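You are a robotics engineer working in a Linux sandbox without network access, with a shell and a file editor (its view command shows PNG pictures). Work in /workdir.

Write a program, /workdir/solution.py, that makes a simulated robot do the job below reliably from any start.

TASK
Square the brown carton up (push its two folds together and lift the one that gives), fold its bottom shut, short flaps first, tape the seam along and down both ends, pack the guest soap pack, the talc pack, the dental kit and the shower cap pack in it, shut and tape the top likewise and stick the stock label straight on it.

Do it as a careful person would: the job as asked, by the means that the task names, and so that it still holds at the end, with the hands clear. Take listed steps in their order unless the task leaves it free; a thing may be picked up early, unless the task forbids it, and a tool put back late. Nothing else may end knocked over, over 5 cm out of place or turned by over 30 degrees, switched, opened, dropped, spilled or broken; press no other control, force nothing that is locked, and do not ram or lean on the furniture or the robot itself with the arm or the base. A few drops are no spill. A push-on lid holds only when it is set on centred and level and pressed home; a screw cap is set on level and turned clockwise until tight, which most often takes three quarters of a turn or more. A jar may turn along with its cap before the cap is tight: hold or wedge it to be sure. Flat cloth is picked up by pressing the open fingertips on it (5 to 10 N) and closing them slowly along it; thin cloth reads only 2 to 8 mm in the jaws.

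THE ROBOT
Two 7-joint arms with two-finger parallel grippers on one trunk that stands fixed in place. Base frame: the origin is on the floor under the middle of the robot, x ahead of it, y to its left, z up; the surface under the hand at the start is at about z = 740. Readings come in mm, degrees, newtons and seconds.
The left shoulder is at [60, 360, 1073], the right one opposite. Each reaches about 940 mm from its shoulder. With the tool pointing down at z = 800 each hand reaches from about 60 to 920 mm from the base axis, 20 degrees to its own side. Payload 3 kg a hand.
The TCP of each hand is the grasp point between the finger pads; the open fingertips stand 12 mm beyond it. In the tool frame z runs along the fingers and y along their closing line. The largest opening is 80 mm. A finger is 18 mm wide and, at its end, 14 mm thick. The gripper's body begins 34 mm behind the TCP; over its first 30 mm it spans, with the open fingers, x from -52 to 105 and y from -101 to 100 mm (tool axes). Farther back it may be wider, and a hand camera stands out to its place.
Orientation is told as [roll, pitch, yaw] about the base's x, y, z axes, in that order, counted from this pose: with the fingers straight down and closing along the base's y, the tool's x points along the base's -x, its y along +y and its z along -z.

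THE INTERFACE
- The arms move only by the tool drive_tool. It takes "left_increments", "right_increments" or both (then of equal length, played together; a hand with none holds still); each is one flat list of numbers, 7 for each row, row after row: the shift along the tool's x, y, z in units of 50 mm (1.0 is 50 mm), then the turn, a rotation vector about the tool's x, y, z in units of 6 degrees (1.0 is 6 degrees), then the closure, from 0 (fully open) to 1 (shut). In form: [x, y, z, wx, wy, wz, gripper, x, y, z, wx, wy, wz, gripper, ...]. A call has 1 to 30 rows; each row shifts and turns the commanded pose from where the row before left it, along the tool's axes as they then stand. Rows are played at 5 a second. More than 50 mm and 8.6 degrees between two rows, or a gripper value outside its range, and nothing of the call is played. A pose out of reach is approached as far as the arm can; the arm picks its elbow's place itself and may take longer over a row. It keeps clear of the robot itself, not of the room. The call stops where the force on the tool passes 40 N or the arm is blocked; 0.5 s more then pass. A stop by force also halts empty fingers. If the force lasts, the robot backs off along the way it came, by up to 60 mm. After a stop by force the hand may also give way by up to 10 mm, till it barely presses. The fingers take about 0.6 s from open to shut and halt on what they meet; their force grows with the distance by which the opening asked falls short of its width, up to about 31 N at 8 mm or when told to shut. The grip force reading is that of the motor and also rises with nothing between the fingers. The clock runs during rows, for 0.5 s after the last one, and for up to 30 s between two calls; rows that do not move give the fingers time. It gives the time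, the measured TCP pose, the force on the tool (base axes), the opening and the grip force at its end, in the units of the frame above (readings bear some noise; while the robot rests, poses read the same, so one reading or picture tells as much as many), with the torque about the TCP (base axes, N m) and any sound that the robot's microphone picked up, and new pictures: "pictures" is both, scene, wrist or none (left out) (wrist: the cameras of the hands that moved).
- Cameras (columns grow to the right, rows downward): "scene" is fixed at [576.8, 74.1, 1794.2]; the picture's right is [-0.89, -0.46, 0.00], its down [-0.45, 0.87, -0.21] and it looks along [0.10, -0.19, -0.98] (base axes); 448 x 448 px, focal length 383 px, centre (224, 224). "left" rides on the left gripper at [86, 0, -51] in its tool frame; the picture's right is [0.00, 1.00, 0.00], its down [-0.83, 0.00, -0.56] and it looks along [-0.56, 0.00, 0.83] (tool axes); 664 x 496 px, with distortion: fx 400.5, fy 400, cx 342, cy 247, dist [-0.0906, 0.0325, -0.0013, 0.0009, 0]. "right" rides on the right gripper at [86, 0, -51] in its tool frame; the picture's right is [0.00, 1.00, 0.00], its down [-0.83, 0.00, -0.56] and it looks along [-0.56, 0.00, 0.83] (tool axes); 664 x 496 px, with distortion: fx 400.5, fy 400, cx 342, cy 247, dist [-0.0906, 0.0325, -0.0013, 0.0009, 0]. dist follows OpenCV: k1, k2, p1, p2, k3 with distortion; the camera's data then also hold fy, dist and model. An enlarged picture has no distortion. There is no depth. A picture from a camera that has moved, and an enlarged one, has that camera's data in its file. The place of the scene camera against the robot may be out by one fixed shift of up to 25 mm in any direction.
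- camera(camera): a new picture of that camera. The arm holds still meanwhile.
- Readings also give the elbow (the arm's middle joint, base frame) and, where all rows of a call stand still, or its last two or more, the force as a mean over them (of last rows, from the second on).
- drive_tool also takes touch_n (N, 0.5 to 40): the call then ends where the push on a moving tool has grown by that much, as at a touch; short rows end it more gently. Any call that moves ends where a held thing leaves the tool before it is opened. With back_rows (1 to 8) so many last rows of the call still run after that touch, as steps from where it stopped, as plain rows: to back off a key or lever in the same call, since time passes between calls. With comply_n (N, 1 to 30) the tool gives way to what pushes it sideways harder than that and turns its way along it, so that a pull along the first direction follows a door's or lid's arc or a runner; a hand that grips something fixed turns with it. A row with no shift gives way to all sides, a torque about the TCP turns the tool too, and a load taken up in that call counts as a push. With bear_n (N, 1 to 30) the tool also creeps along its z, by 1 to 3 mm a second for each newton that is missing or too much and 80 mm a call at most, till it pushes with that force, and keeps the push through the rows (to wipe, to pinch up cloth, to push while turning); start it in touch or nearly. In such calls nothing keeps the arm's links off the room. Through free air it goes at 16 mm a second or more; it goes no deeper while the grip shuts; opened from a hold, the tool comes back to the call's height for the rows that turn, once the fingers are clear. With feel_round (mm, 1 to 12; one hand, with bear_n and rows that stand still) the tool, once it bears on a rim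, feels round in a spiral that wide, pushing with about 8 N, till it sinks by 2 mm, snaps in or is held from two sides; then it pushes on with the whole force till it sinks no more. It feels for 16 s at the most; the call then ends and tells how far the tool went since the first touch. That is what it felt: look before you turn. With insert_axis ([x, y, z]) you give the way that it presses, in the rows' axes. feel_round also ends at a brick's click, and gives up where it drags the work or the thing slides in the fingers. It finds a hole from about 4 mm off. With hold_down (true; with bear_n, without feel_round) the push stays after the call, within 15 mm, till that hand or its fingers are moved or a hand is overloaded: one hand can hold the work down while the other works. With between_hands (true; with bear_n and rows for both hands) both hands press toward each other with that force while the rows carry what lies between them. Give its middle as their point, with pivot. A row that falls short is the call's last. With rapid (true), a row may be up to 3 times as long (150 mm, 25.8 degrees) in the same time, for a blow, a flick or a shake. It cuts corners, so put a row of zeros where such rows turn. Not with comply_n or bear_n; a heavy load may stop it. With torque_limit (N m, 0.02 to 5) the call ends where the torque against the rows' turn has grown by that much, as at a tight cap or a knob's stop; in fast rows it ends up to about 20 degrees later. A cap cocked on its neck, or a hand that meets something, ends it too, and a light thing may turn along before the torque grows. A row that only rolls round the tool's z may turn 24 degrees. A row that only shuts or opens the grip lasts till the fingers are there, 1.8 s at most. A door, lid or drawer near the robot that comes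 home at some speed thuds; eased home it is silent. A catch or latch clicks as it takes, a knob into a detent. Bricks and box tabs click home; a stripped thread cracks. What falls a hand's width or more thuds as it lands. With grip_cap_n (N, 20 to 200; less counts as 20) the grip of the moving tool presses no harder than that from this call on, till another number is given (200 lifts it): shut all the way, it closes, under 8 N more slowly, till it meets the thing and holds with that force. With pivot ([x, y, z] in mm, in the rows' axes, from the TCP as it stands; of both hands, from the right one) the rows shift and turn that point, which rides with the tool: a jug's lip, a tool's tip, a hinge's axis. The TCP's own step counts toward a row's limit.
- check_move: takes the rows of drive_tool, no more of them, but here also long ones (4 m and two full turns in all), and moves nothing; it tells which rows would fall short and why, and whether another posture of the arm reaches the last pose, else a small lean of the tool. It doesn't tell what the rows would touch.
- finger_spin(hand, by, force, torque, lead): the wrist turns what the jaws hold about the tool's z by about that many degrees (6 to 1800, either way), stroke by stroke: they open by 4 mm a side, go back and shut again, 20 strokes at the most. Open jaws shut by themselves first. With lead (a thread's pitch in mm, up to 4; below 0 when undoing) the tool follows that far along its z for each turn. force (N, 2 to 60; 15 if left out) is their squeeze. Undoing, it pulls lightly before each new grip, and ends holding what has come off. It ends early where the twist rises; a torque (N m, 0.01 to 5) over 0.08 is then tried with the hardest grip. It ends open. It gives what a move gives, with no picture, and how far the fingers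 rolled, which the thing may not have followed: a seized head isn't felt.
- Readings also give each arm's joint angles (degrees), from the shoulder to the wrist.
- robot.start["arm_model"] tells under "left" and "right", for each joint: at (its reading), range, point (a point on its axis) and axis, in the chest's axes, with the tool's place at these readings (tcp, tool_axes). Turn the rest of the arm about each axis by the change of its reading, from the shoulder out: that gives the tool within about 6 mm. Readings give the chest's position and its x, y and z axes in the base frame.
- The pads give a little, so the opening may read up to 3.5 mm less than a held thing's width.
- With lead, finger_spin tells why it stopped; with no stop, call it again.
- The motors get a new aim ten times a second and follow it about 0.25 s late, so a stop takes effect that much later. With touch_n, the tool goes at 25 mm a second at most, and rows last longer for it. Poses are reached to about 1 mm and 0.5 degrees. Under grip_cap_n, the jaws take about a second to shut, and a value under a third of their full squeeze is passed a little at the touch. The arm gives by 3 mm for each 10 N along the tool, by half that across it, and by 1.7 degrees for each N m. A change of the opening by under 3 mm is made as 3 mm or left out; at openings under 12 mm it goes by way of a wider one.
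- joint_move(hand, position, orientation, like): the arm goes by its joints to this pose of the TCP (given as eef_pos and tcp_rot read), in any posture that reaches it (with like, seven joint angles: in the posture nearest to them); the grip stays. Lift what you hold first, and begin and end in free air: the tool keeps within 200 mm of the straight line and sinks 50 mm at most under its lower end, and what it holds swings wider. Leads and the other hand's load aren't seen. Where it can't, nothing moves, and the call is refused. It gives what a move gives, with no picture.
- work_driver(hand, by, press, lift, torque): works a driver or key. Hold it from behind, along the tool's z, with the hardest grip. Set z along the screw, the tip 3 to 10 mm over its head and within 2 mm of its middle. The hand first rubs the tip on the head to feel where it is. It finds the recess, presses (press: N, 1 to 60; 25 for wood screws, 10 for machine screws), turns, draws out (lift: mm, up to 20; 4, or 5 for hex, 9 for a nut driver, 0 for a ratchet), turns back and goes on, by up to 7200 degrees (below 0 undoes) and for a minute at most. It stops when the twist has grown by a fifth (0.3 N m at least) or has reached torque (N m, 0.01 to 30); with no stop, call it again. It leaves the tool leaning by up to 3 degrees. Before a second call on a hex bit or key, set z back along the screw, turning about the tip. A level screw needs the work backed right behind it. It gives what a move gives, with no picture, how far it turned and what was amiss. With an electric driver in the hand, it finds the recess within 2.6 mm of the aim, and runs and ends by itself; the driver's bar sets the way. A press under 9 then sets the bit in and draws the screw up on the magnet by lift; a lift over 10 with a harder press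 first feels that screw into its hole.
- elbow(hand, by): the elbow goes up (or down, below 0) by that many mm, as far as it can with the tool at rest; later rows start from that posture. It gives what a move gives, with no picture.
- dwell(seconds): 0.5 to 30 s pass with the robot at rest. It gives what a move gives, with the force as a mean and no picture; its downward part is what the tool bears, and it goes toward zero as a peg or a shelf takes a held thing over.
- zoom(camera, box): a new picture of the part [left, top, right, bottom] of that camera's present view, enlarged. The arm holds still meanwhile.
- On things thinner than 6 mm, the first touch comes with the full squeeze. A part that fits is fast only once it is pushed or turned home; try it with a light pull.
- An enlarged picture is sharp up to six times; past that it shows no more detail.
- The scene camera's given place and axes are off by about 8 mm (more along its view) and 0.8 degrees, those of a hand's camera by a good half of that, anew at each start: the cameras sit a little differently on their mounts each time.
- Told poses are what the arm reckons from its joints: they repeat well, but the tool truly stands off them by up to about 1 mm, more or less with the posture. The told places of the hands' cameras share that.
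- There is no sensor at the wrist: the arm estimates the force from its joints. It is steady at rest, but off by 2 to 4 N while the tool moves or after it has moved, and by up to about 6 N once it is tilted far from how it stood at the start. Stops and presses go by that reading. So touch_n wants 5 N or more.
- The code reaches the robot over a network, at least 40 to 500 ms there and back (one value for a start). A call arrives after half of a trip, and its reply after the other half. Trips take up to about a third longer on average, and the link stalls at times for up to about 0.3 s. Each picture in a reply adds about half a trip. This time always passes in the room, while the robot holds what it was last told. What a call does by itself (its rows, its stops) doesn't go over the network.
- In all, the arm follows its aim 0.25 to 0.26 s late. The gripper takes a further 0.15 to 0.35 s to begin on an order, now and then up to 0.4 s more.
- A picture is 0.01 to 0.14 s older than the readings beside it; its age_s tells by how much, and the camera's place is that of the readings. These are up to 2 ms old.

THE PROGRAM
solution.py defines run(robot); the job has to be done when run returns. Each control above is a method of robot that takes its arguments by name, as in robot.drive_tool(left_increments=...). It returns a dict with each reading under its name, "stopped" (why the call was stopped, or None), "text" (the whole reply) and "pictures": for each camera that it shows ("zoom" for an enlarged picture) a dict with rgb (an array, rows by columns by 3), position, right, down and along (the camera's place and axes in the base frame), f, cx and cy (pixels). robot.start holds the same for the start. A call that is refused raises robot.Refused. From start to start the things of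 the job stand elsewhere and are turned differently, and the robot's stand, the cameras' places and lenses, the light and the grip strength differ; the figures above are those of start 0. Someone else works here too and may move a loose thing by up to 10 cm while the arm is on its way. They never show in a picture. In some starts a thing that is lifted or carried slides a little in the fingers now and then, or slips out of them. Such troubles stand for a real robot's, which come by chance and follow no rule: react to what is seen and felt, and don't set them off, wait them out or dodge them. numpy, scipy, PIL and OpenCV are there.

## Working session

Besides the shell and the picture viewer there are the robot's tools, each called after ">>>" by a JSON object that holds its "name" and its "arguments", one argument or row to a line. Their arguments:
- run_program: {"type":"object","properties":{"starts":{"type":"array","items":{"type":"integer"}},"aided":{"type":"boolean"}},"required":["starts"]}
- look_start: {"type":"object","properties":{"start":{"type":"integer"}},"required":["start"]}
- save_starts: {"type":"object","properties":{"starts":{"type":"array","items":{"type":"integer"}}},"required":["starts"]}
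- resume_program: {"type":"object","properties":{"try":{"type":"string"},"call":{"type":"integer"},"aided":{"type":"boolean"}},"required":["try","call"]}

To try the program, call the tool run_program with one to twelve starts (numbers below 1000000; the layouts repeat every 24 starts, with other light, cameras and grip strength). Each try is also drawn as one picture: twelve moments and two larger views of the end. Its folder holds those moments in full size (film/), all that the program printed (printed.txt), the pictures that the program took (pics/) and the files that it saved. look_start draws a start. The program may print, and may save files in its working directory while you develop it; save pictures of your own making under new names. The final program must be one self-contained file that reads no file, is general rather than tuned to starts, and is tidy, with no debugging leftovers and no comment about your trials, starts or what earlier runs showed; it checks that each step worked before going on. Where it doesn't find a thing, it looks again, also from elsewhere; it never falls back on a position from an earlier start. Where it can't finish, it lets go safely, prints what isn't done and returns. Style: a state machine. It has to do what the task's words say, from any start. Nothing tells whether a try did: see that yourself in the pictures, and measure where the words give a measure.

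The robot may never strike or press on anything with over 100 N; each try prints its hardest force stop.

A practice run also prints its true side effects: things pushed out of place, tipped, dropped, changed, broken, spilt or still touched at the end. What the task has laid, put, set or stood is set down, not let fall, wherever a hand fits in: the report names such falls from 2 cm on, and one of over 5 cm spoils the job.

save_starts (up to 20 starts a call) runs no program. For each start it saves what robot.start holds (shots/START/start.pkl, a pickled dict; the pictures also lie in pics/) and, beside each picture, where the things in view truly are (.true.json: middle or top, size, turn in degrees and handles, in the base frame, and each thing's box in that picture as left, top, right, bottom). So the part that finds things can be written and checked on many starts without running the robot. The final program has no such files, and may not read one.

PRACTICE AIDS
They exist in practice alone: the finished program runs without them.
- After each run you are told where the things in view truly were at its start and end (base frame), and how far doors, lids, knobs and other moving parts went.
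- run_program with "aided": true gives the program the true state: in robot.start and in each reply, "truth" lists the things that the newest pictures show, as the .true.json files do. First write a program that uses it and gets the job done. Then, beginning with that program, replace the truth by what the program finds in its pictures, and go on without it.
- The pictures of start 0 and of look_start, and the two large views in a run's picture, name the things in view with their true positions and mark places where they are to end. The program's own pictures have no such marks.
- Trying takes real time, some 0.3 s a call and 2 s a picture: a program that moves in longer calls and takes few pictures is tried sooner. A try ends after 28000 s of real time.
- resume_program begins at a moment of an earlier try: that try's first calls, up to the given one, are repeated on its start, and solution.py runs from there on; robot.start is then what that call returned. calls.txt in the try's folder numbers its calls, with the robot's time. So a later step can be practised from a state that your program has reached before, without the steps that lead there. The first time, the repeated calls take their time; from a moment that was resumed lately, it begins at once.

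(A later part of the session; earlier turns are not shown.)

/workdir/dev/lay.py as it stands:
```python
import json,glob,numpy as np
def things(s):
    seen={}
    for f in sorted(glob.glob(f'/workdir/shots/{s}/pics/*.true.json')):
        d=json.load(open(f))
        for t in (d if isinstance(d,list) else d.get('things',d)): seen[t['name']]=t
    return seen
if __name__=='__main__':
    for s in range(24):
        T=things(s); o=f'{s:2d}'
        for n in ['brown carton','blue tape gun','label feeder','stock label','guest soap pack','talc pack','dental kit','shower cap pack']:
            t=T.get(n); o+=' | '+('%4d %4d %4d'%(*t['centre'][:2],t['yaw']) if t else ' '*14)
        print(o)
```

```bash
cd /workdir; sed -n 451,900p src/f_job.py
```

```text
        self.arms.travel({"left": self.carton @ backstop(27, -40, 200)}, jaws=44)
        self.arms.go({"left": [self.carton @ backstop(27, bite, 0) for bite in (-30, 1)]}, step=10)
        return "set_walls"

    def carry_carton(self, hand_at, squeeze, way, stand, spin):
        """Squeezes the carton between both hands, carries it along a way and stands it down."""
        arms = self.arms
        arms.go(self.both(hand_at, (*squeeze, -15)), step=25, rest=2)
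        idle = self.between_hands()
        arms.go(self.both(hand_at, (*squeeze, 4)), step=4, rest=2)
        if self.between_hands() - idle < 4:
            raise Trouble("the carton is not between the hands")
        self.lifted = True
        arms.go(self.both(hand_at, *((*station, 4) for station in way)), step=15, spin=spin)
        arms.go(self.both(hand_at, (*stand, 4)), step=4, rest=2)
        self.lifted = False
        arms.go(self.both(hand_at, (*stand, -25)), step=8)

    def stand_up(self):
        """Takes the squared carton between both hands and stands it up with its bottom on top."""
        def hand_at(hand, angle, height, overlap):
            grip = pose([-10, SIDE[hand] * (125.5 - overlap), 33.5], turn(EY, -18) @ inward(hand, 90, EZ))
            return pose(height * EZ, turn(EY, angle)) @ grip

        self.arms.settle("right", 0)
        self.arms.travel(self.both(hand_at, (0, 200, -45)), jaws=48)
        self.carry_carton(hand_at, (0, 78.5), [(0, 165), (90, 170), (90, 135)], (90, 126.5), spin=6)
        self.arms.travel(self.both(hand_at, (60, 300, -70)))
        return "check_standing"

    def check_standing(self):
        self.shape, lying_at = "open", self.carton
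        with contextlib.suppress(Trouble):
            if self.flap_edges(self.find_carton(), -16, 20) > 0.05:
                self.table.flat_way = []
                self.tick("square the carton")
                return "fold_short"
        self.carton = lying_at
        return "size_up"

    # ------------------------------------------------------------ flaps

    def fold_short(self):
        """Bends both short flaps in, so far past level that they do not spring up again."""
        arms, first = self.arms, 0 if self.bottom_up else -40

        def hand_at(hand, angle, offset=12, away=0):
            radius = np.interp(angle, (-40, 0, 60, 90, 135), (68, 58, 48, 42, 36))
            rotation = inward(hand, np.interp(angle, (135, 165), (25, 12)), -EX)
            place = flap_point(hand, 110, self.rim - 6, angle, radius, offset)
            return tip_pose(place + away * np.array([0, 0.3 * SIDE[hand], 1]), rotation, [0, -47 * SIDE[hand], 8])

        arms.travel(self.both(hand_at, (first, 30, 80)), jaws=80)
        arms.go(self.both(hand_at, (first, 30)), step=25)
        arms.go(self.both(hand_at, *((angle,) for angle in np.linspace(first, 151, 19))), step=10, rest=3)
        self.robot.dwell(seconds=30)
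        arms.go(self.both(hand_at, *((angle,) for angle in np.linspace(151, 40, 9))), step=15)
        arms.travel(self.both(hand_at, (40, 12, 100)))
        return "check_short_flaps"

    def check_short_flaps(self):
        views = self.find_carton()
        covered = min(self.shows([view], "card", (-50, 50), (57 * SIDE[hand], 100 * SIDE[hand]), self.rim - 3)
                      for hand, view in zip(HANDS, views))
        return "turn_carton" if covered > 0.6 and self.flap_edges(views, 70, 104) > 0.2 else "fold_short"

    def carton_goal(self):
        """Where the carton is to stand next, and whether with its length across; it does so only to be packed."""
        place, across = self.table.work_place, not self.bottom_up and bool(self.table.packs)
        return on_table(*place[:2, 3], 0) if across else place, across

    def turn_carton(self):
        """Pinches the near flap and gives the carton a quarter turn on the table, onto the work place."""
        arms = self.arms
        goal, across = self.carton_goal()
        start, turned = self.carton @ QUARTER_TURN if self.across == across else self.carton, goal @ QUARTER_TURN
        splay = 0 if across or self.bottom_up else 30
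        half, hinge = self.side_hinges(across)
        flap = np.array([-sin(splay), 0, cos(splay)])
        pinch, over = pose(np.array([-half, 0, hinge]) + 62 * flap, axes(-flap, EY)), pose([0, 0, -60])
        self.make_way()
        arms.travel({"left": raised(start @ pinch @ over, 20)}, jaws=56)
        arms.go({"left": [start @ pinch @ over, start @ pinch]}, step=20)
        arms.jaws(0, "left")
        if not 0.8 < arms.opening("left") < 8:
            raise Trouble("the flap is not in the fingers")
        try:
            arms.go({"left": [blend(start, turned, k / 12) @ pinch for k in range(1, 13)]}, step=15, rest=2)
        finally:
            reached = arms.aim["left"] @ inverse(pinch)
            reached = on_table(*reached[:2, 3], yaw_of(reached))
            self.across = across == (gap(reached, turned)[1] < 45)
            self.carton = reached @ inverse(QUARTER_TURN) if self.across == across else reached
        arms.jaws(56, "left")
        arms.travel({"left": turned @ pinch @ over})
        return "check_place"

    def check_place(self):
        self.find_carton()
        goal, across = self.carton_goal()
        length, angle = gap(self.carton, goal)
        if self.across != across or length > 25 or angle > 8:
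            return "turn_carton"
        return "splay" if across else "fold_long"

    def fold_long(self):
        """Folds both long flaps down, then holds them shut with the left hand."""
        arms, first = self.arms, 0 if self.bottom_up else -40

        def hand_at(hand, angle, offset=14, away=0):
            place = flap_point(hand, 75, self.rim - 2, angle, np.interp(angle, (-40, 0, 80), (68, 62, 45)), offset)
            return tip_pose(place + away * np.array([0, SIDE[hand], 1]), inward(hand, 40, SIDE[hand] * EY), [0, 0, 4])

        def hold(height):
            return self.carton @ tip_pose([-85, 0, self.rim + height], axes([sin(20), 0, -cos(20)], -EX), [0, 0, 9])

        arms.travel(self.both(hand_at, (first, 45, 60)), jaws=64)
        arms.go(self.both(hand_at, (first, 45)), step=25)
        arms.go(self.both(hand_at, (first,), (first / 2,), (0,), (15,)), step=10, rest=1)
        arms.go(self.both(hand_at, *((angle,) for angle in range(17, 46, 2))), rest=1)
        arms.go(self.both(hand_at, *((angle,) for angle in range(52, 89, 6))), step=12, rest=3)
        arms.go(self.both(hand_at, *((angle,) for angle in (70, 50, 30, 10))), step=15)
        arms.travel(self.both(hand_at, (10, 60, 70)))
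        self.make_way()
        arms.travel({"left": hold(100)}, jaws=80)
        for height, jaws in ((47, 76), (41, 66), (34, 57), (27, 49), (19, 43), (10, 38), (0, 38)):
            arms.go({"left": hold(height)}, step=8, jaws=jaws, rest=1)
        if arms.at("left")[2, 3] > hold(10)[2, 3]:
            raise Trouble("the long flaps do not shut")
        return "take_gun"

    def flip(self):
        """Takes the carton between both hands and turns it over onto its taped bottom."""
        def hand_at(hand, roll, height, overlap):
            if hand == "left":
                return tip_pose([0, 78.5 - overlap, height], turn(EZ, -10) @ inward(hand, 67, EZ), [9, -13, 12])
            tilt = np.interp(roll, (0, 180), (10, -25))
            return tip_pose([0, overlap - 78.5 - 9 * abs(sin(tilt)), height],
                            turn(EY, roll) @ inward(hand, 90 - tilt, -EZ), [0, 0, 12])

        self.arms.settle("right", 0)
        self.arms.travel(self.both(hand_at, (90, 270, -70), (0, 220, -60)), jaws=60)
        way = [(roll, 190) for roll in range(0, 181, 30)] + [(180, 70)]
        self.carry_carton(hand_at, (0, 119), way, (180, 61.5), spin=5)
        self.arms.travel(self.both(hand_at, (180, 250, -70)))
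        return "check_flip"

    def check_flip(self):
        self.shape, self.bottom_up = "open", False
        self.bottom_up = self.shows(self.find_carton(), "orange", (-100, 100), (-14, 14), 179) > 0.6
        return "flip" if self.bottom_up else "splay"

    def splay(self):
        """Bends the top flaps on the left and right outward, to make way for the hand that packs."""
        arms = self.arms

        def hand_at(hand, angle, radius, offset):
            place = flap_point(hand, *self.side_hinges(self.across), -angle, radius, -offset)
            return tip_pose(place, inward(hand, 18, SIDE[hand] * EY), [0, 0, 5])

        arms.travel(self.both(hand_at, (0, 150, 0)), jaws=56)
        arms.go(self.both(hand_at, (0, 100, 22), (0, 62, 22)), step=20)
        arms.go(self.both(hand_at, *((angle, 60, 11) for angle in np.linspace(8, 75, 10))), step=12, rest=2)
        arms.travel(self.both(hand_at, *((angle, 62, 16) for angle in (60, 45, 30, 15)), (15, 150, 16)), step=20)
        return "check_splay"

    def check_splay(self):
        views = self.find_carton()
        if self.flap_edges(views, -60, -20) < 0.045:
            return "splay"
        return "pack" if self.across else "turn_carton"

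    # ------------------------------------------------------------ tape

    def look_at_gun(self):
        """Brings the right hand over the gun and looks at it from there, till it lies where it was taken to be."""
        arms, table = self.arms, self.table
        for _ in range(4):
            hover = lookout(table.gun[0, 3] - 50, table.gun[1, 3], TABLE + 250, 0, 0)
            self.cross_over("right", hover, jaws=80)
            hover = arms.aim["right"]
            seen, table.gun_upturned = self.search(
                "tape gun", lambda views: find_gun(views, table.front, table.gun), arms.look("right"), "right")
            moved, table.gun = gap(seen, table.gun)[0], seen
            if moved < 60 and arms.aim["right"] is hover:
                return

    def grasp_gun(self, grasp, shut_to=0):
        self.arms.travel({"right": raised(grasp, 200)})
        self.pick("right", grasp, 56, 23.5, "gun's handle", shut_to)

    def take_gun(self):
        table, rested, self.tape_ran = self.table, self.table.gun, False
        self.look_at_gun()
        steps = table.fetching(table.gun, self.carton_box())
        if table.gun_upturned or steps is None or gap(steps[0], gun_grasp())[1] > 90:
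            raise Trouble("the tape gun cannot be taken as it lies")
        if max(gap(table.gun, rested)) > 15:
            self.gun_place = table.gun
        self.grip = steps[0]
        self.grasp_gun(table.gun @ self.grip)
        return "tape"

    def station(self, gun):
        """A frame of the lying gun as the arguments of gun_pose."""
        local = inverse(self.carton) @ gun
        x, y, z = apply(local, ROLLER)
        return x, z, -yaw_of(local), y, 0

    def swing(self, *stations):
        """Carries the gun through these stations, low over the table and clear of the board and the carton."""
        shape, way = np.vstack([GUN_SHAPE, apply(self.grip, HAND_SHAPE)]), []
        for station in np.vstack([np.linspace(a, b, 16) for a, b in zip(stations, stations[1:])]):
            T = self.carton @ gun_pose(*station)
            T = raised(T, lack(apply(T, shape)[:, 2].min(), TABLE + 18))
            T = shifted(T, -lack(room(apply(T, shape), *self.table.board), 4) * EX)
            while room(apply(T, shape), *self.carton_box()) < 10:
                T = shifted(T, -5 * self.carton[:3, 1])
            way.append(T @ self.grip)
        self.arms.travel({"right": way})

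    def roller(self, x, height, pitch):
        return self.carton @ gun_pose(x, self.rim + height, pitch) @ self.grip

    def roll(self, *stations, step):
        self.arms.go({"right": [self.roller(*station) for station in stations]}, step=step, spin=3, rest=2)

    def meet_wall(self, end, height, pitch):
        """Brings the roller to the far (1) or near (-1) end wall, till the tape is heard or a hand feels the push."""
        def pushes():
            return end * np.array([-self.arms.force("left"), self.arms.force("right")]) @ self.carton[:3, 0]

        self.roll((134 * end, height, pitch), step=3)
        idle, earlier, signs = pushes(), len(self.arms.heard), 0
        for x in end * np.arange(126, 100, -2):
            self.roll((x, height, pitch), step=3)
            holding, pushing = pushes() - idle
            signs += "rip" in self.arms.heard[earlier:] or pushing > 4.5
            if signs >= 3 or holding > 2:
                return x
        raise Trouble("the roller does not meet the carton")

    def tape(self):
        """Rolls the tape up the far end, along the seam and down the near end, and cuts it there."""
        arms, roller, roll = self.arms, self.roller, self.roll

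        def side_hold(height):
            return self.carton @ tip_pose([21, 55, self.rim + height], inward("left", 45, EY), [0, 0, 4])

        arms.heard = ""
        self.swing(self.station(self.table.gun), (150, 0, 90, -390, 30), (145, self.rim - LEG, 90, -125, 90))
        arms.travel({"right": roller(140, -LEG, 90)}, step=30)
        wall = self.meet_wall(1, -LEG, 90)
        roll((wall, -20, 90), step=4)
        roll((134, -18, 90), (134, 8, 90), (122, 20, 85), (104, 20, 80), step=6)
        top = -arms.press("right", lambda depth: roller(104, -depth, 80), -EZ, 11, 2.2, -18, 4)
        roll((31, top, 80), step=8)
        start = arms.aim["left"]
        arms.go({"left": [shifted(start, (-10, 0, 40)), shifted(start, (-10, 150, 80)),
                          shifted(side_hold(39), (0, 40, 20)), side_hold(24)]}, jaws=80)
        arms.press("left", lambda depth: side_hold(-depth), -EZ, 12, 4, -15, 2)
        roll((-19, top, 75), (-60, top, 65), (-102, top + 1, 55), step=8)
        roll((-106, 19, 48), (-124, 17, 38), (-135, 2, 33), (-135, -21, 33), step=6)
        wall = self.meet_wall(-1, -21, 33)
        roll((wall, -LEG, 33), step=4)
        in_one_piece, arms.heard = arms.heard.count("rip") > 7 and "snap" not in arms.heard, ""
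        for pitch in range(40, 61, 4):
            roll((wall, -LEG, pitch), step=4)
            if "snap" in arms.heard:
                self.tape_ran = in_one_piece
                break
        roll((-148, -LEG, pitch), step=8)
        arms.travel({"left": [raised(arms.aim["left"], 40), shifted(arms.aim["left"], (0, 170, 110))]})
        beside = -148, self.rim - LEG, pitch, -140, 90
        arms.travel({"right": self.carton @ gun_pose(*beside) @ self.grip}, step=30)
        self.swing(beside, self.station(self.table.gun))
        self.set_down("right", self.table.gun @ self.grip, 23.5)
        return "check_gun"

    def check_gun(self):
        """Looks whether the gun lies in its place, and if not, how to get it there."""
        table = self.table
        try:
            self.look_at_gun()
        except Trouble:
            return "rake_gun"
        length, angle = gap(table.gun, self.gun_place)
        if length < 25 and angle < 15 and not table.gun_upturned:
            return "check_tape"
        if table.gun_room([table.gun], self.carton_box()) < 5:
            return "rake_gun"
        return "turn_gun_over" if table.gun_upturned else "fetch_gun"

    def fetch_gun(self):
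        """Carries a gun that has fallen back to its place; just over the table, if nothing is in the way."""
        table = self.table
        steps = table.fetching(self.gun_place, self.carton_box())
        if steps is None:
            return "rake_gun"
        grip, goal = steps
        start, end = table.gun @ grip, goal @ grip
        way = glide(start, end, "right")
        free = table.gun_room([way(share) @ inverse(grip) for share in np.linspace(0, 1, 20)], self.carton_box()) > 5
        self.grasp_gun(start)
        self.arms.travel({"right": [raised(T, 18 if free else self.rim + 70) for T in (start, end)]}, step=25)
        self.set_down("right", end, 23.5)
        table.gun = goal
        return "check_gun"

    def turn_gun_over(self):
        """Turns the gun end over end by its handle, which pivots in a light grip while the nose rests on the table."""
        arms, table = self.arms, self.table
        steps = table.turning_over(self.gun_place, self.carton_box())
        if steps is None:
            return "rake_gun"
        up, over, down = steps
        self.grasp_gun(up[0], 19.5)
        arms.go({"right": up}, step=20)
        arms.jaws(0, "right")
        table.gun = self.gun_place
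        arms.go({"right": over[:2]}, step=20, spin=6, exact=False)
        arms.go({"right": over[2]}, step=8)
        arms.jaws(19.5, "right")
        arms.go({"right": down}, step=20)
        arms.jaws(56, "right")
        del self.held["right"]
        arms.travel({"right": raised(down[-1], 100)})
        return "check_gun"

    def rake_gun(self):
        """Draws a gun that lies hemmed in, or leans on something, into the open with the fingertips on its roll."""
        arms, table = self.arms, self.table
        self.rise(*HANDS)
        views = self.find_carton()
        for poses in LOOKOUTS[:3]:
            arms.travel(poses)
            views += arms.look(*HANDS)
        spots = grid(np.arange(table.front, table.front + 520, 8), np.arange(-900, 200, 8), [0])
        roll = find_roll(views, spots + np.outer(np.arange(15, 250, 8) + TABLE, EZ)[:, None])
        steps = None if roll is None else table.raking(roll + 20 * EZ, self.carton_box())
        if steps is None:
            raise Trouble("the gun's roll is out of sight or out of reach")
        self.cross_over("right", raised(steps[0], 60), jaws=0)
        if not arms.go({"right": raised(steps[0], TABLE - 10 - roll[2])}, step=5, touch_n=8):
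            raise Trouble("the fingers have missed the gun's roll")
        side = self.carton[1, 3]
        spots = [(roll[0], min(roll[1], side - 260)), (table.front + 130, max(-700, min(roll[1] - 120, side - 400)))]
        way = [shifted(arms.aim["right"], (x - roll[0], y - roll[1], 0)) for x, y in spots]
        arms.go({"right": way}, step=10, exact=False, bear_n=9)
        arms.aim["right"] = arms.at("right")
        self.rise("right")
        table.gun = on_table(*spots[1], -90)
        return "check_gun"

    def check_tape(self):
        self.shape = "shut" if self.tape_ran and not self.bottom_up else "open"
        views = self.find_carton()
        if not self.tape_ran or self.shows(views, "orange", (-105, 105), (-8, 8), self.rim) < 0.75:
            return "fold_long"
        self.tick("shut and tape the bottom" if self.bottom_up else "shut and tape the top")
        return "flip" if self.bottom_up else "take_label"

    # ------------------------------------------------------------ label

    def take_label(self):
        """Peels the label off the feeder by its free end."""
        arms, table = self.arms, self.table
        self.make_way()

        def at_feeder(*stations):
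            return {"left": [table.feeder @ pose([x, 0, LABEL_HEIGHT + z], LABEL_HAND) for x, z in stations]}

        for _ in range(4):
            arms.travel(at_feeder((-120, 150), (-120, 70)), jaws=80)
            hover = arms.aim["left"]
            seen, = self.search("label feeder", lambda views: find_feeder(views, table.front, table.feeder),
                                arms.look("left"), "left")
            moved, table.feeder = max(gap(seen, table.feeder)), seen
            if moved < 15 and arms.aim["left"] is hover:
                break
        arms.go(at_feeder((-80, 4)), step=20, jaws=36)
        if arms.go(at_feeder((-54, 4)), step=8, rest=1, touch_n=10):
            raise Trouble("the fingers met something in front of the label")
        arms.go(at_feeder((-48, 14)), step=3, jaws=16, rest=1)
        arms.go(at_feeder((-41, 19)), step=3, rest=1)
        arms.jaws(0, "left")
        arms.travel(at_feeder((-36, 30), (-28, 45), (-15, 65), (0, 85), (0, 110), (-20, 150)), step=6)
        arms.travel(at_feeder((-100, 150)), step=15)
        bed = apply(table.feeder, grid(range(0, 50, 3), range(-10, 35, 3), [LABEL_HEIGHT]))
        if colour_share(arms.look("left"), bed, "white", "light") > 0.7:
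            raise Trouble("the label is still on the feeder")
        return "lay_label"

    def lay_label(self):
        """Bends the label onto the carton beside the seam; the right hand holds it there while the left lets go."""
        arms = self.arms

        def at_carton(*stations):
            return {"left": [self.carton @ pose([x, LABEL_LINE, self.rim + 1.5 + z], LABEL_HAND) for x, z in stations]}

        def thumb(height, away=0):
            rotation = turn(EZ, 20) @ inward("right", 50, EZ)
            return self.carton @ tip_pose([34, LABEL_LINE - 15 - away, self.rim + height], rotation, [-9, 0, 12.5])

        arms.travel(at_carton((-5, 130)), step=25)
        arms.go(at_carton((-5, 82), (-12, 70), (-22, 55), (-31, 38), (-37, 27)), step=4, rest=2)
        arms.travel({"right": [thumb(120, 120), thumb(25, 40), thumb(15)]}, jaws=6)
        arms.press("right", lambda depth: thumb(-depth), -EZ, 9, 4, -6, 8)
        arms.go(at_carton((-35, 27)), jaws=9, rest=3)
        arms.go(at_carton((-50, 27)), step=3, rest=2)
        arms.go(at_carton((-85, 30)), step=5)
        arms.travel(at_carton((-85, 120)))
        arms.travel({"right": [thumb(25), thumb(150, 150)]})
        return "smooth_label"

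    def smooth_label(self):
        """Presses the label down with the fingertips, from end to end."""
        arms = self.arms

        def tips(x, height):
            rotation = axes([sin(12), 0, -cos(12)], -EX)
            return self.carton @ tip_pose([x, LABEL_LINE, self.rim + height], rotation, [9, 0, 12.5])

        self.make_way()
        arms.travel({"left": tips(40, 60)}, jaws=26)
        depth = arms.press("left", lambda depth: tips(40, -depth), -EZ, 8, 3, -8, 8)
        arms.go({"left": [tips(x, height) for x in (20, 0, -20, -42) for height in (8, -depth, -depth, 8)]}, step=10)
        arms.travel({"left": tips(-42, 100)})
        self.smoothed = True
        return "check_label"

    def check_label(self):
        views = self.find_carton()
        label = [(["white"], grid((-57, 57), (-38, 38), [self.rim]))]
        frame, score = fit(views, label, [self.carton @ pose(LABEL_LINE * EY)], 30, 20)
        if score < SURE["label"]:
            self.smoothed = False
            return "take_label"
        if not self.smoothed:
            return "smooth_label"
        if gap(frame, self.carton)[1] > 8:
            print("The label is stuck on askew.")
            return "give_up"
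        self.tick("stick the label on")
        return "done"


def run(robot):
    Job(robot).run()
```

```bash
cd /workdir; cat dev/harness.py dev/mk.py dev/x_drop.py; cat dev/dry.py
```

```text
# ======== dev harness
import pickle, base64, time, traceback
np.set_printoptions(precision=1, suppress=True, linewidth=220)
import builtins
def print(*a,**k):
    with open('log.txt','a') as f: builtins.print(*a,**k,file=f)
    if LOUD or (a and str(a[0]).startswith(('TROUBLE','END','Traceback','Not done','STOP','RETRY','Trouble','The label','The gun'))): builtins.print(*[str(x)[:400] for x in a],**k)
LOG=[]
class Counting:
    def __init__(self, robot, n):
        self._r=robot; self.n=n; self.start=robot.start; self.Refused=robot.Refused; self.truth={}; self.note(robot.start)
    def note(self,r):
        for t in r.get('truth',[]) or []: self.truth[t['name']]=t
        if r.get('truth'): self.last=r['truth']
    def __getattr__(self,k):
        f=getattr(self._r,k)
        def g(**kw):
            self.n+=1; r=f(**kw); self.note(r); LOG.append((self.n,CUR[0],k,kw,{a:b for a,b in r.items() if a not in ('pictures','truth')})); return r
        return g
V=set(); CUR=['']
_go=Arms.go
def _vgo(self,goals,*a,**o):
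    try: return _go(self,goals,*a,**o)
    finally:
        extra=[l for l in self.now['text'].split('\n') if not l.startswith(('time_s','left_','right_','chest','left joints','right joints','stops so far','hardest press','heard'))]
        if (CUR[0] and CUR[0] in V) or 'all' in V or (extra and 'touch_n' not in o):
            s=f'\n    #{self.robot.n}'
            for h in goals: s+=f" {h[0].upper()} p={self.at(h)[:3,3].round()} e={self.at(h)[:3,3]-self.aim[h][:3,3]} F={self.force(h)} o={self.opening(h)}"
            print(s,self.heard[:60],' / '.join(extra)[:260],end='')
SPLIT=set(); EVERY=[1]
def _sgo(self,goals,*a,**o):
    n=max(len(g) if isinstance(g,list) else 1 for g in goals.values())
    if not CUR[0] or CUR[0] not in SPLIT or n<3: return _vgo(self,goals,*a,**o)
    for k in range(0,n,EVERY[0]):
        part={h:(g[k:k+EVERY[0]] or g[-1:]) if isinstance(g,list) else g for h,g in goals.items()}
        r=_vgo(self,part,*a,**{**o,'rest':2,'pictures':'scene'}); print('        ',flaps(self.robot))
        if r: return r
    return False
Arms.go=_sgo
_fit=fit
FITS=[]
def fit(views,model,guesses,*a,**o):
    r=_fit(views,model,guesses,*a,**o); FITS.append(r)
    if 'fit' in V and CUR[0]!='survey' and r[0] is not None: print(f'    fit {model[0][0][0]} {r[0][:2,3]} {yaw_of(r[0]):.1f} s={r[1]:.2f} moved {gap(r[0],guesses[0])[0]:.1f}')
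    return r
def true_carton(robot):
    T={t['name']:t for t in getattr(robot,'last',[])}; c=T.get('brown carton')
    if not c: return None
    W=[T[k]['now'] for k in ('brown carton back wall',) if k in T] or [180-T[k]['now'] for k in ('brown carton left wall','brown carton right wall') if k in T] or [90]
    if c.get('tilt',0)<45: return on_table(*c['centre'][:2],c['yaw']+90)
    sg=1 if c['centre'][2]>830 else -1
    a=c['yaw']+sg*90+sg*(W[0]-90)*-1
    return on_table(c['centre'][0]+77*cos(a),c['centre'][1]+77*sin(a),c['yaw'])
def flaps(robot):
    T={t['name'].replace('brown carton ',''):t for t in getattr(robot,'last',[])}; s=''
    N={''.join(w[0] for w in n.split()):t['now'] for n,t in T.items() if 'now' in t}
    s='W=%g '%(N.get('lw') or N.get('rw') or 180-N.get('bw',180))
    for e in 'bt': s+=e.upper()+'['+' '.join('%.0f'%N[k+e+'f'] if k+e+'f' in N else '.' for k in 'lrfb')+'] '
    C=true_carton(robot)
    if C is not None:
        s+=f"t{T['brown carton'].get('tilt')}"
        for n in PACKS:
            if n in T and np.linalg.norm(np.array(T[n]['centre'][:2])-C[:2,3])<110:
                s+=f" {n[:3]}={apply(inverse(C),T[n]['centre']).round().astype(int).tolist()}t{T[n].get('tilt')}"
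    return s
CS=[0]
_fic=Job.fit_carton
def _vfic(self,views):
    k=len(FITS); r=_fic(self,views); CS[0]=r[-1]
    print('  fits',' '.join('%.2f'%f[1] for f in FITS[k:]),end='')
    return r
Job.fit_carton=_vfic
for _n in ('flap_edges','shows','between_hands','meet_wall'):
    def _w(self,*a,_f=getattr(Job,_n),_n=_n):
        r=_f(self,*a); print(f' {_n}={r:.3f}',end=''); return r
    setattr(Job,_n,_w)
_fp=find_pack
def find_pack(views,front,name,*known):
    r=_fp(views,front,name,*known)
    if CUR[0]!='survey' and r[0] is not None: print(f'  pack {name[:4]} {r[0][:2,3].round()} {yaw_of(r[0]):.0f} {r[1]} s={r[2]:.2f}',end='')
    return r
_fg=find_gun
def find_gun(views,front,*known):
    r=_fg(views,front,*known)
    if CUR[0]!='survey' and r[0] is not None: print(f'  gun {r[0][:2,3].round()} {yaw_of(r[0]):.0f}{"U"*r[1]} s={r[2]:.2f}',end='')
    return r
_cs=colour_share
def colour_share(views,points,*colours):
    r=_cs(views,points,*colours)
    if CUR[0]=='take_label' and 'white' in colours: print(f' bed={r:.2f}',end='')
    return r
_fc=Job.find_carton
def _vfc(self,*a,**o):
    try: return _fc(self,*a,**o)
    finally:
        C=true_carton(self.robot); e='' if C is None else f'e={self.carton[:2,3]-C[:2,3]} {wrap(yaw_of(self.carton)-yaw_of(C),90):.1f}'
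        print(f'  C {self.carton[:2,3].round()} {yaw_of(self.carton):.0f} s={CS[0]:.2f} a={self.wall_angle} {e} {flaps(self.robot)}')
Job.find_carton=_vfc
def cmp(job):
    T=job.robot.truth; tb=job.table; s=f'    front {tb.front} left {tb.left_end} Q {tb.squaring_place[:2,3]} W {tb.work_place[:2,3]} {yaw_of(tb.work_place):.0f};'
    for n,f,dy,per in [('brown carton',job.carton,90,180),('blue tape gun',tb.gun,0,360),('stock label',tb.feeder,90,180)]+[(n,p[0],0,180) for n,p in tb.packs.items()]:
        if n in T: s+=f" {n[:6]} {f[:2,3]-T[n]['centre'][:2]} {wrap(yaw_of(f)-T[n]['yaw']-dy,per):.1f}"
    print(s)
def state_of(job):
    d={k:v for k,v in job.__dict__.items() if k not in ('robot','arms','table')}
    return dict(job=d,table=job.table.__dict__ if job.table else None,arms={k:v for k,v in job.arms.__dict__.items() if k not in ('robot','now')},n=job.robot.n)
class Stop(BaseException): pass
STATES=[k for k in 'survey clear_space drag square set_walls stand_up fold_short turn_carton fold_long take_gun tape fetch_gun rake_gun turn_gun_over flip splay pack smooth_label take_label lay_label check_tape recover give_up size_up check_standing check_short_flaps check_place check_flip check_splay check_pack check_gun check_label'.split() if hasattr(Job,k)]
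def wrap_state(name):
    f=getattr(Job,name)
    def g(self):
        if COUNT[0]<=0 or name==STOP: print('STOP at',name,self.robot.n); pickle.dump((name,state_of(self)),open(f'state_{self.robot.n}.pkl','wb')); raise Stop
        COUNT[0]-=1; CUR[0]=name
        pickle.dump((name,state_of(self)),open(f'state_{self.robot.n}.pkl','wb'))
        print(f"[{name} {self.robot.n}]",end='')
        r=f(self)
        if name=='survey': cmp(self)
        return r
    setattr(Job,name,g)
for k in STATES: wrap_state(k)
def run(robot):
    if SAVED:
        name,st=pickle.loads(base64.b64decode(SAVED)); job=Job(Counting(robot,st['n'])); job.__dict__.update(st['job']); job.arms.__dict__.update(st['arms'])
        if st['table']: job.table=Table(0,0); job.table.__dict__.update(st['table'])
        name={'label':'take_label'}.get(name,name)
        if job.gun_place is None: job.gun_place=job.table.gun
        for h in HANDS:
            if gap(job.arms.at(h),job.arms.aim[h])[0]>20: print('AIM RESET',h); job.arms.aim[h]=job.arms.at(h)
    else: name='survey'; job=Job(Counting(robot,0))
    try: job.run(name)
    except Stop: pass
    except Trouble as e: print('TROUBLE',e,[f'{f.name}:{f.lineno}' for f in traceback.extract_tb(e.__traceback__)][2:])
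    except Exception: print(traceback.format_exc()[-900:])
    pickle.dump(({a:b for a,b in robot.start.items() if a not in ('pictures','truth')},LOG),open('log.pkl','wb'))
    print('END',job.robot.n,job.arms.now['time_s'])
    if FINAL: job.robot.camera(camera='scene'); print(flaps(job.robot))

_fr=find_roll
def find_roll(views,spots):
    r=_fr(views,spots); print(' roll',r,end=''); return r
# usage: mk.py [from=RUN:CALL] [stop=state] [n=count] [v=a,b] [final=1] | mk.py final
import sys,glob,base64
src=''.join(open(f).read() for f in sorted(glob.glob('/workdir/src/*.py')))
if sys.argv[1:]!=['final']:
    o=dict(a.split('=') for a in sys.argv[1:]); saved=''
    if 'from' in o:
        r,c=o['from'].split(':'); saved=base64.b64encode(open(sorted(glob.glob(f'/workdir/runs/{r}*/state_{c}.pkl'))[0],'rb').read()).decode()
    src+=open('/workdir/dev/harness.py').read()+f"\nLOUD={int(o.get('loud',0))}\nSAVED={saved!r}\nSTOP={o.get('stop')!r}\nCOUNT=[{o.get('n',999)}]\nV.update({o.get('v','').split(',')!r})\nFINAL={int(o.get('final',1))}\nSPLIT.update({o.get('split','').split(',')!r})\nEVERY[0]={o.get('every',1)}\n"
    if 'extra' in o: src+=open('/workdir/dev/'+o['extra']).read()
compile(src,'s','exec'); open('/workdir/solution.py','w').write(src)

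# practice only: let the gun go at chosen points of the carry, to exercise the recovery
def gun_truth(job,tag):
    r=job.robot.camera(camera='scene'); g=[t for t in r.get('truth',[]) if t['name']=='blue tape gun']
    print(f' {tag}', (apply(inverse(job.carton),g[0]['centre']).round(), round(wrap(g[0]['yaw']-yaw_of(job.carton))), 'tilt',g[0].get('tilt')) if g else None, end='')
_tr=Arms.travel
class Done(BaseException): pass
def _tape(self):
    arms=self.arms
    if not DROPS: raise Stop
    kind,share=DROPS.pop(0); print('\nDROP',kind,share,end='')
    legs=[]
    Arms.travel=lambda a,goals,**o: legs.append(listed(goals['right']))
    beside=-148,self.rim-LEG,52,-140,90
    self.swing(self.station(self.table.gun), (150, 0, 90, -390, 30), (145, self.rim - LEG, 90, -125, 90)); self.swing(beside,self.station(self.table.gun))
    Arms.travel=_tr
    out=legs[0]+[blend(legs[0][-1],self.roller(140,-LEG,90),k/4) for k in range(1,5)]
    if kind=='out': way=out[:share+1]
    else: arms.travel({'right':legs[1][::-1]}); way=[self.roller(-148,-LEG,52)] if share<0 else []; way+=legs[1][:max(share,0)+1]
    n=len(way); arms.travel({'right':way[:-1]}) if n>1 else None
    arms.go({'right':way[-1]},jaws=60,rest=5); self.held.clear()
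    print(' heard',arms.now.get('heard'),end='')
    self.rise('right'); self.let_go('left'); self.watch_carton(); gun_truth(self,'lies'); 
    return 'check_gun'
Job.tape=_tape
def _ct(self): gun_truth(self,'BACK'); return 'take_gun'
Job.check_tape=_ct
MOST_VISITS.default_factory=lambda:40
# kinematic dry run of the whole job on the true layouts
import sys,pickle,time,glob,os
from kin import ARM
exec(''.join(open(f).read() for f in sorted(glob.glob('/workdir/src/*.py'))))
from lay import things
import warnings; warnings.simplefilter("ignore")
np.set_printoptions(precision=0,suppress=True,linewidth=220)
GUNS={21:(724,-722,-1),18:(824,-655,24),0:(741,-596,-2),1:(634,-586,10),2:(662,-717,29),3:(772,-629,24),5:(673,-612,-2),7:(744,-641,9),8:(736,-637,10),9:(733,-623,10),10:(811,-558,35),11:(684,-636,10),16:(545,-591,10)}
FRONT={0:517,1:420,2:418,3:517,4:367,5:468,6:467,7:518,8:517,9:517,10:517,11:468,12:517,13:420,14:468,15:468,16:320,17:517,18:567,19:418,20:468,21:517,22:468,23:517}
def fk(A,q):
    R=np.eye(3); t=np.zeros(3); P=np.empty((7,3)); X=np.empty((7,3))
    for i in range(7):
        P[i]=R@A.pt[i]+t; X[i]=R@A.ax[i]; a=math.radians(q[i]-A.at[i]); K=A.K[i]
        Q=np.eye(3)+math.sin(a)*K+(1-math.cos(a))*A.K2[i]; R=R@Q; t=P[i]-R@A.pt[i]
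    return pose(t,R)@A.T0,P,X
for A in ARM.values():
    A.rng[3,0]=36
    A.K=[np.array([[0,-z,y],[z,0,-x],[-y,x,0]]) for x,y,z in A.ax]; A.K2=[k@k for k in A.K]
def jac(T,P,X): return np.r_[np.cross(X,T[:3,3]-P).T/300,X.T]
def ik(A,q,G,n=8):
    for it in range(n):
        T,P,X=fk(A,q); D=G[:3,:3]@T[:3,:3].T
        e=np.r_[(G[:3,3]-T[:3,3])/300,np.array([D[2,1]-D[1,2],D[0,2]-D[2,0],D[1,0]-D[0,1]])/2]
        if e@e<1e-5: break
        J=jac(T,P,X); w=np.ones(7)
        for _ in range(3):
            dq=np.degrees(w*(J.T@np.linalg.solve((J*w)@J.T+2e-4*np.eye(6),e)))
            bad=((q+dq<A.rng[:,0])&(q<=A.rng[:,0]+1e-6)|(q+dq>A.rng[:,1])&(q>=A.rng[:,1]-1e-6))&(w>0)
            if not bad.any(): break
            w[bad]=0
        dq*=min(1,15/max(abs(dq).max(),1e-9)); q=np.clip(q+dq,A.rng[:,0],A.rng[:,1])
    T,P,X=fk(A,q)
    return q,T,P,X
def body(T,P):
    pts=[P[0],P[2],P[3],P[4],P[6]+60*-T[:3,2]]
    c=np.vstack([np.linspace(a,b,6) for a,b in zip(pts,pts[1:])]); r=np.r_[np.linspace(100,112,6),[112]*6,np.linspace(112,82,6),np.linspace(78,62,6)]
    hs=apply(T,[[0,y,-60] for y in (-75,-25,25,75)]+[[90,0,-55],[0,0,-120],[0,-40,-10],[0,40,-10]])
    return np.vstack([c,hs]),np.r_[r,[32]*5,55,15,15]
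class Fake:
    Refused=RuntimeError
    def __init__(s,st):
        s.q={h:np.array(st[h+'_joint angles']) for h in HANDS}; s.G={h:fk(ARM[h],s.q[h])[0] for h in HANDS}; s.state=''; s.rec=[]; s.open={h:80 for h in HANDS}
        s.B={h:body(*fk(ARM[h],s.q[h])[:2]) for h in HANDS}; s.start={**st,**s.reply()}; s.n=0
    def reply(s):
        r={'stopped':None,'text':'','heard':'rip snap click'}
        for h in HANDS:
            r[h+'_eef_pos']=s.G[h][:3,3]; r[h+'_tcp_rot']=Rotation.from_matrix(s.G[h][:3,:3]@DOWN).as_euler('xyz',degrees=True); r[h+'_contact_force']=np.zeros(3)
            r[h+'_opening']=s.open[h]; r[h+'_joint angles']=s.q[h]; r[h+'_elbow']=fk(ARM[h],s.q[h])[1][3]
        return r
    def step(s,h,G):
        A=ARM[h]; q0=s.q[h]; q,T,P,X=ik(A,q0,G); s.q[h]=q; s.G[h]=G; s.B[h]=body(T,P)
        (a,ra),(b,rb)=s.B['left'],s.B['right']; D=np.linalg.norm(a[:,None]-b,axis=2)-ra[:,None]-rb; D[24:,24:]=999; d=D.min()
        m=np.minimum(q-A.rng[:,0],A.rng[:,1]-q); g=gap(T,G)
        s.rec.append(dict(state=s.state,n=s.n,h=h,q=q,m=m,err=g[0]+3*g[1],d=d,sv=np.linalg.svd(jac(T,P,X))[1][-1],dq=abs(q-q0).max(),P=P,T=T))
    def drive_tool(s,**kw):
        s.n+=1; R={h:np.array(kw[h+'_increments']).reshape(-1,7) for h in HANDS if h+'_increments' in kw}
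        for k in range(len(next(iter(R.values())))):
            for h,rows in R.items():
                row=rows[k]; s.open[h]=80*(1-row[6]) if row[6]<1 else s.held()
                if abs(row[:6]).max()>1e-9: s.step(h,s.G[h]@pose(row[:3]*50,Rotation.from_rotvec(row[3:6]*6,degrees=True).as_matrix()))
        return s.reply()
    def joint_move(s,hand,position,orientation,like):
        s.jm=getattr(s,"jm","")+hand[0]
        G=pose(position,Rotation.from_euler('xyz',orientation,degrees=True).as_matrix()@DOWN); A=ARM[hand]; q=np.array(like,float); T=fk(A,q)[0]
        for k in range(1,9): q=ik(A,q,blend(T,G,k/8))[0]
        for k in range(30):
            T,P,X=fk(A,q); nv=np.linalg.svd(jac(T,P,X))[2][-1]; q=ik(A,q+np.clip(nv@(like-q),-5,5)*nv,G)[0]
        s.n+=1; s.q[hand]=q; s.step(hand,G); return s.reply()
    def elbow(s,hand,by):
        A=ARM[hand]; q=s.q[hand]; G=s.G[hand]; z=fk(A,q)[1][3,2]+by
        for k in range(60):
            T,P,X=fk(A,q); nv=np.linalg.svd(jac(T,P,X))[2][-1]
            c=[ik(A,q+d*nv,G)[0] for d in (-3,0,3)]; i=np.argmin([abs(fk(A,x)[1][3,2]-z) for x in c]); q=c[i]
            if i==1: break
        s.n+=1; s.q[hand]=q; s.step(hand,G); return s.reply()
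    def dwell(s,seconds): return s.reply()
Arms.look=lambda self,*h: [None]*len(h)
def fit(views,model,guesses,*a,**o): return guesses[0],1.0
def find_pack(views,front,name,known): return known,PACKS[name][1],1.0
def find_gun(views,front,known): return known,False,1.0
def find_feeder(views,front,known): return known,1.0
def colour_share(*a): return 0.0
Job.flap_edges=lambda *a: 1.0
Job.shows=lambda self,v,c,xs,ys,h: 0.0 if (c=='orange' and h==179 and ys[0]==-14) else 1.0
Job.fit_carton=lambda self,v: (self.carton,0 if self.shape=='flat' else 90,1.0)
def _bh(self):
    st=self.robot.state; self.k=getattr(self,'k',0)+1
    if st=='square': return 30 if self.k==1 else 0
    self.j=getattr(self,'j',0)+1
    return 0 if self.j%2 else 10
Job.between_hands=_bh
def _mw(self,end,height,pitch):
    self.roll((134*end,height,pitch),step=3); self.roll((112*end,height,pitch),step=3); return 112*end
Job.meet_wall=_mw
def _press(self,hand,way,toward,force,stiffness,start,end,idle=None):
    self.go({hand:way(start)},step=5); d=end-7; self.go({hand:way(d)},step=5); return d
Arms.press=_press
_pg=Job.check_gun
def _vpg(self): self.tape_ran=True; return _pg(self)
Job.check_gun=_vpg
def layout(s):
    T=things(s); c=T['brown carton']; flat=on_table(*c['centre'][:2],c['yaw']+90)
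    tb=Table(FRONT[s],T['stock label']['centre'][1]+400 if 0 else 445)
    g=T.get('blue tape gun'); tb.gun=on_table(*g['centre'][:2],g['yaw']) if g else on_table(*GUNS.get(s,(FRONT[s]+220,c['centre'][1]-400,10)))
    tb.feeder=on_table(*T['stock label']['centre'][:2],T['stock label']['yaw']+90)
    tb.packs={n:(on_table(*T[n]['centre'][:2],T[n]['yaw']),PACKS[n][1]) for n in PACKS}
    tb.left_end=LEFT.get(s,445)
    return tb,flat
LEFT={}
def dry(s,W=None,first='clear_space',last='done'):
    st=pickle.load(open(f'/workdir/shots/{s}/start.pkl','rb')); F=Fake({k:v for k,v in st.items() if k!='pictures'}); job=Job(F)
    job.table,job.carton=layout(s); job.table.choose_places(job.carton); job.gun_place=job.table.gun
    if W is not None: job.table.work_place=on_table(*W)
    name=['']
    def held(): return {'turn_carton':3,'check_gun':22,'take_gun':22,'tape':22,'put_gun_back':22}.get(F.state) or (job.table.packs[name[0]][1][1]-1.5 if name[0] in job.table.packs else 0)
    F.held=held; tp=job.take_pack
    def take(n,*a): name[0]=n; return tp(n,*a)
    job.take_pack=take; F.moves=''
    for k in ('park','slide'):
        def f(n,k=k,g=getattr(job,k)):
            r=g(n); F.moves+=f' {k[0]}:{n[:3]}' if r else ''; return r
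        setattr(job,k,f)
    F.state='survey'
    for p in LOOKOUTS[:2]: job.arms.travel(p)
    state=first
    try:
        while state!=last: F.state=state; F.top=not job.bottom_up; k=len(F.rec); state=getattr(job,state)(); [r.update(top=F.top) for r in F.rec[k:]]
    except Trouble as e: print('TROUBLE',s,F.state,e)
    return job,F
def report(F,lim=8,sv=.07,dist=15):
    out=[]; key=lambda r:(r['state']+('2' if r.get('top') else ''),r['h'])
    G={}
    for r in F.rec: G.setdefault(key(r),[]).append(r)
    for (st,h),rs in G.items():
        o=''; m=np.min([r['m'] for r in rs],axis=0); e=max(r['err'] for r in rs); d=min(r['d'] for r in rs); v=min(r['sv'] for r in rs)
        if e>3: o+=f' E{e:.0f}'
        for j in np.where(m<lim)[0]: o+=f" j{j+1}{'+' if min(rs,key=lambda r:r['m'][j])['q'][j]>ARM[h].rng[j].mean() else '-'}{m[j]:.0f}"
        if v<sv: o+=f' sv{100*v:.0f}'
        if d<dist: o+=f' d{d:.0f}'
        if o: out.append(f'{st[:7]}{st[-1] if st[-1]=="2" else ""}:{h[0].upper()}{o}')
    return ' | '.join(out)
def one(s):
    job,F=dry(s); t=job.table
    return f'{s} Q{t.squaring_place[:2,3]} W{t.work_place[:2,3]}{yaw_of(t.work_place):.0f} '+getattr(F,"jm","")+F.moves+" || "+report(F)
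if __name__=='__main__':
    from multiprocessing import Pool
    with Pool(2) as p:
        for o in p.imap(one,list(map(int,sys.argv[1:])) or range(24)): print(o,flush=True)
```

```bash
cd /workdir/dev; time python3 dry.py 2>&1 | cut -c1-330; awk 'length>120{print FILENAME": "FNR": "length}' ../src/*.py; cat p.sh
```

```text
0 Q[ 657. -170.] W[ 647. -150.]0 rll p:gue p:den || stand_u:L j7+8
1 Q[ 540. -170.] W[ 570. -150.]10 rrlrrrrl p:gue p:den || tape:R j4+7
2 Q[ 548. -270.] W[ 578. -270.]5 rrll p:gue p:den || 
3 Q[ 657. -170.] W[ 647. -150.]0 rlrl p:den || stand_u:L j7+8 | tape22:R j1-0 j2-4 sv2 | check_g2:R E29 j1-0
4 Q[ 487. -170.] W[ 567. -240.]15 llrlrrrrr p:gue p:den || take_la2:L sv7
5 Q[ 588. -200.] W[ 618. -190.]0 rll p:gue || tape:R j4+7 | pack22:L sv5 | tape22:R sv3
6 Q[ 607. -100.] W[ 617. -150.]0 rllr p:tal p:gue || tape:R j4+6 | tape22:R sv6
7 Q[ 638. -170.] W[ 638. -160.]0 rlrl p:gue p:den || tape22:R j1-2 sv3 | check_g2:R j1-6
8 Q[ 637. -170.] W[ 637. -160.]0 rlr p:gue s:den p:den s:tal || tape22:R j1-4 sv4 | check_g2:R j1-8
9 Q[ 627. -200.] W[ 647. -150.]0 rll p:tal p:den || 
10 Q[ 657. -170.] W[ 647. -160.]0 rll p:gue p:den || 
11 Q[ 588. -200.] W[ 608. -190.]0 rll p:gue || tape:R j4+5
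12 Q[ 627. -190.] W[ 627. -190.]0 lrll p:sho p:gue s:den || 
13 Q[ 530. -210.] W[ 580. -210.]5 rrrlrrrrl p:sho s:den p:den || tape:R j4+7
14 Q[ 588. -170.] W[ 608. -200.]0 rll p:den || tape:R j4+6
15 Q[ 608. -220.] W[ 618. -150.]0 rl p:gue p:sho p:den p:tal || tape:R j4+6 | pack22:L sv6
16 Q[ 450. -170.] W[ 550. -250.]0 lllrrrrlrrrrrrl p:gue p:den || tape:R j4+1 | pack22:L sv6 | tape22:R j4+3
17 Q[ 637. -170.] W[ 637. -160.]5 lrll p:gue p:den || 
18 Q[ 677. -140.] W[ 677. -160.]-5 lrrlrl p:sho p:gue p:den || stand_u:L j7+5 | stand_u:R j7+7 | tape:R j4+7 | take_la2:L j4-7
19 Q[ 548. -170.] W[ 558. -200.]10 rlrrrrrl s:gue p:gue || 
20 Q[ 578. -180.] W[ 608. -200.]0 lrl p:tal p:gue s:den || tape:R j4+6
21 Q[ 647. -180.] W[ 637. -170.]0 rll p:tal p:den s:gue p:gue || 
22 Q[ 578. -100.] W[ 608. -100.]0 rrrrrrrlrrrrl s:den p:den s:tal || tape:R j4+4
23 Q[ 627. -130.] W[ 647. -150.]0 rll s:den p:den || tape22:R sv4
../src/e_plan.py: 164: 125
../src/e_plan.py: 198: 124
../src/e_plan.py: 203: 126
../src/e_plan.py: 205: 124
../src/e_plan.py: 216: 121
../src/e_plan.py: 228: 123
#!/bin/bash
# print the log of the newest run (or of run $1)
cd /workdir/runs; for d in $(ls -d ${1:-$(ls -d [0-9]* | tail -1)}*); do echo "== $d"; cut -c1-${2:-200} $d/log.txt; done
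real	1m29.311s
user	2m51.167s
sys	0m0.439s
```

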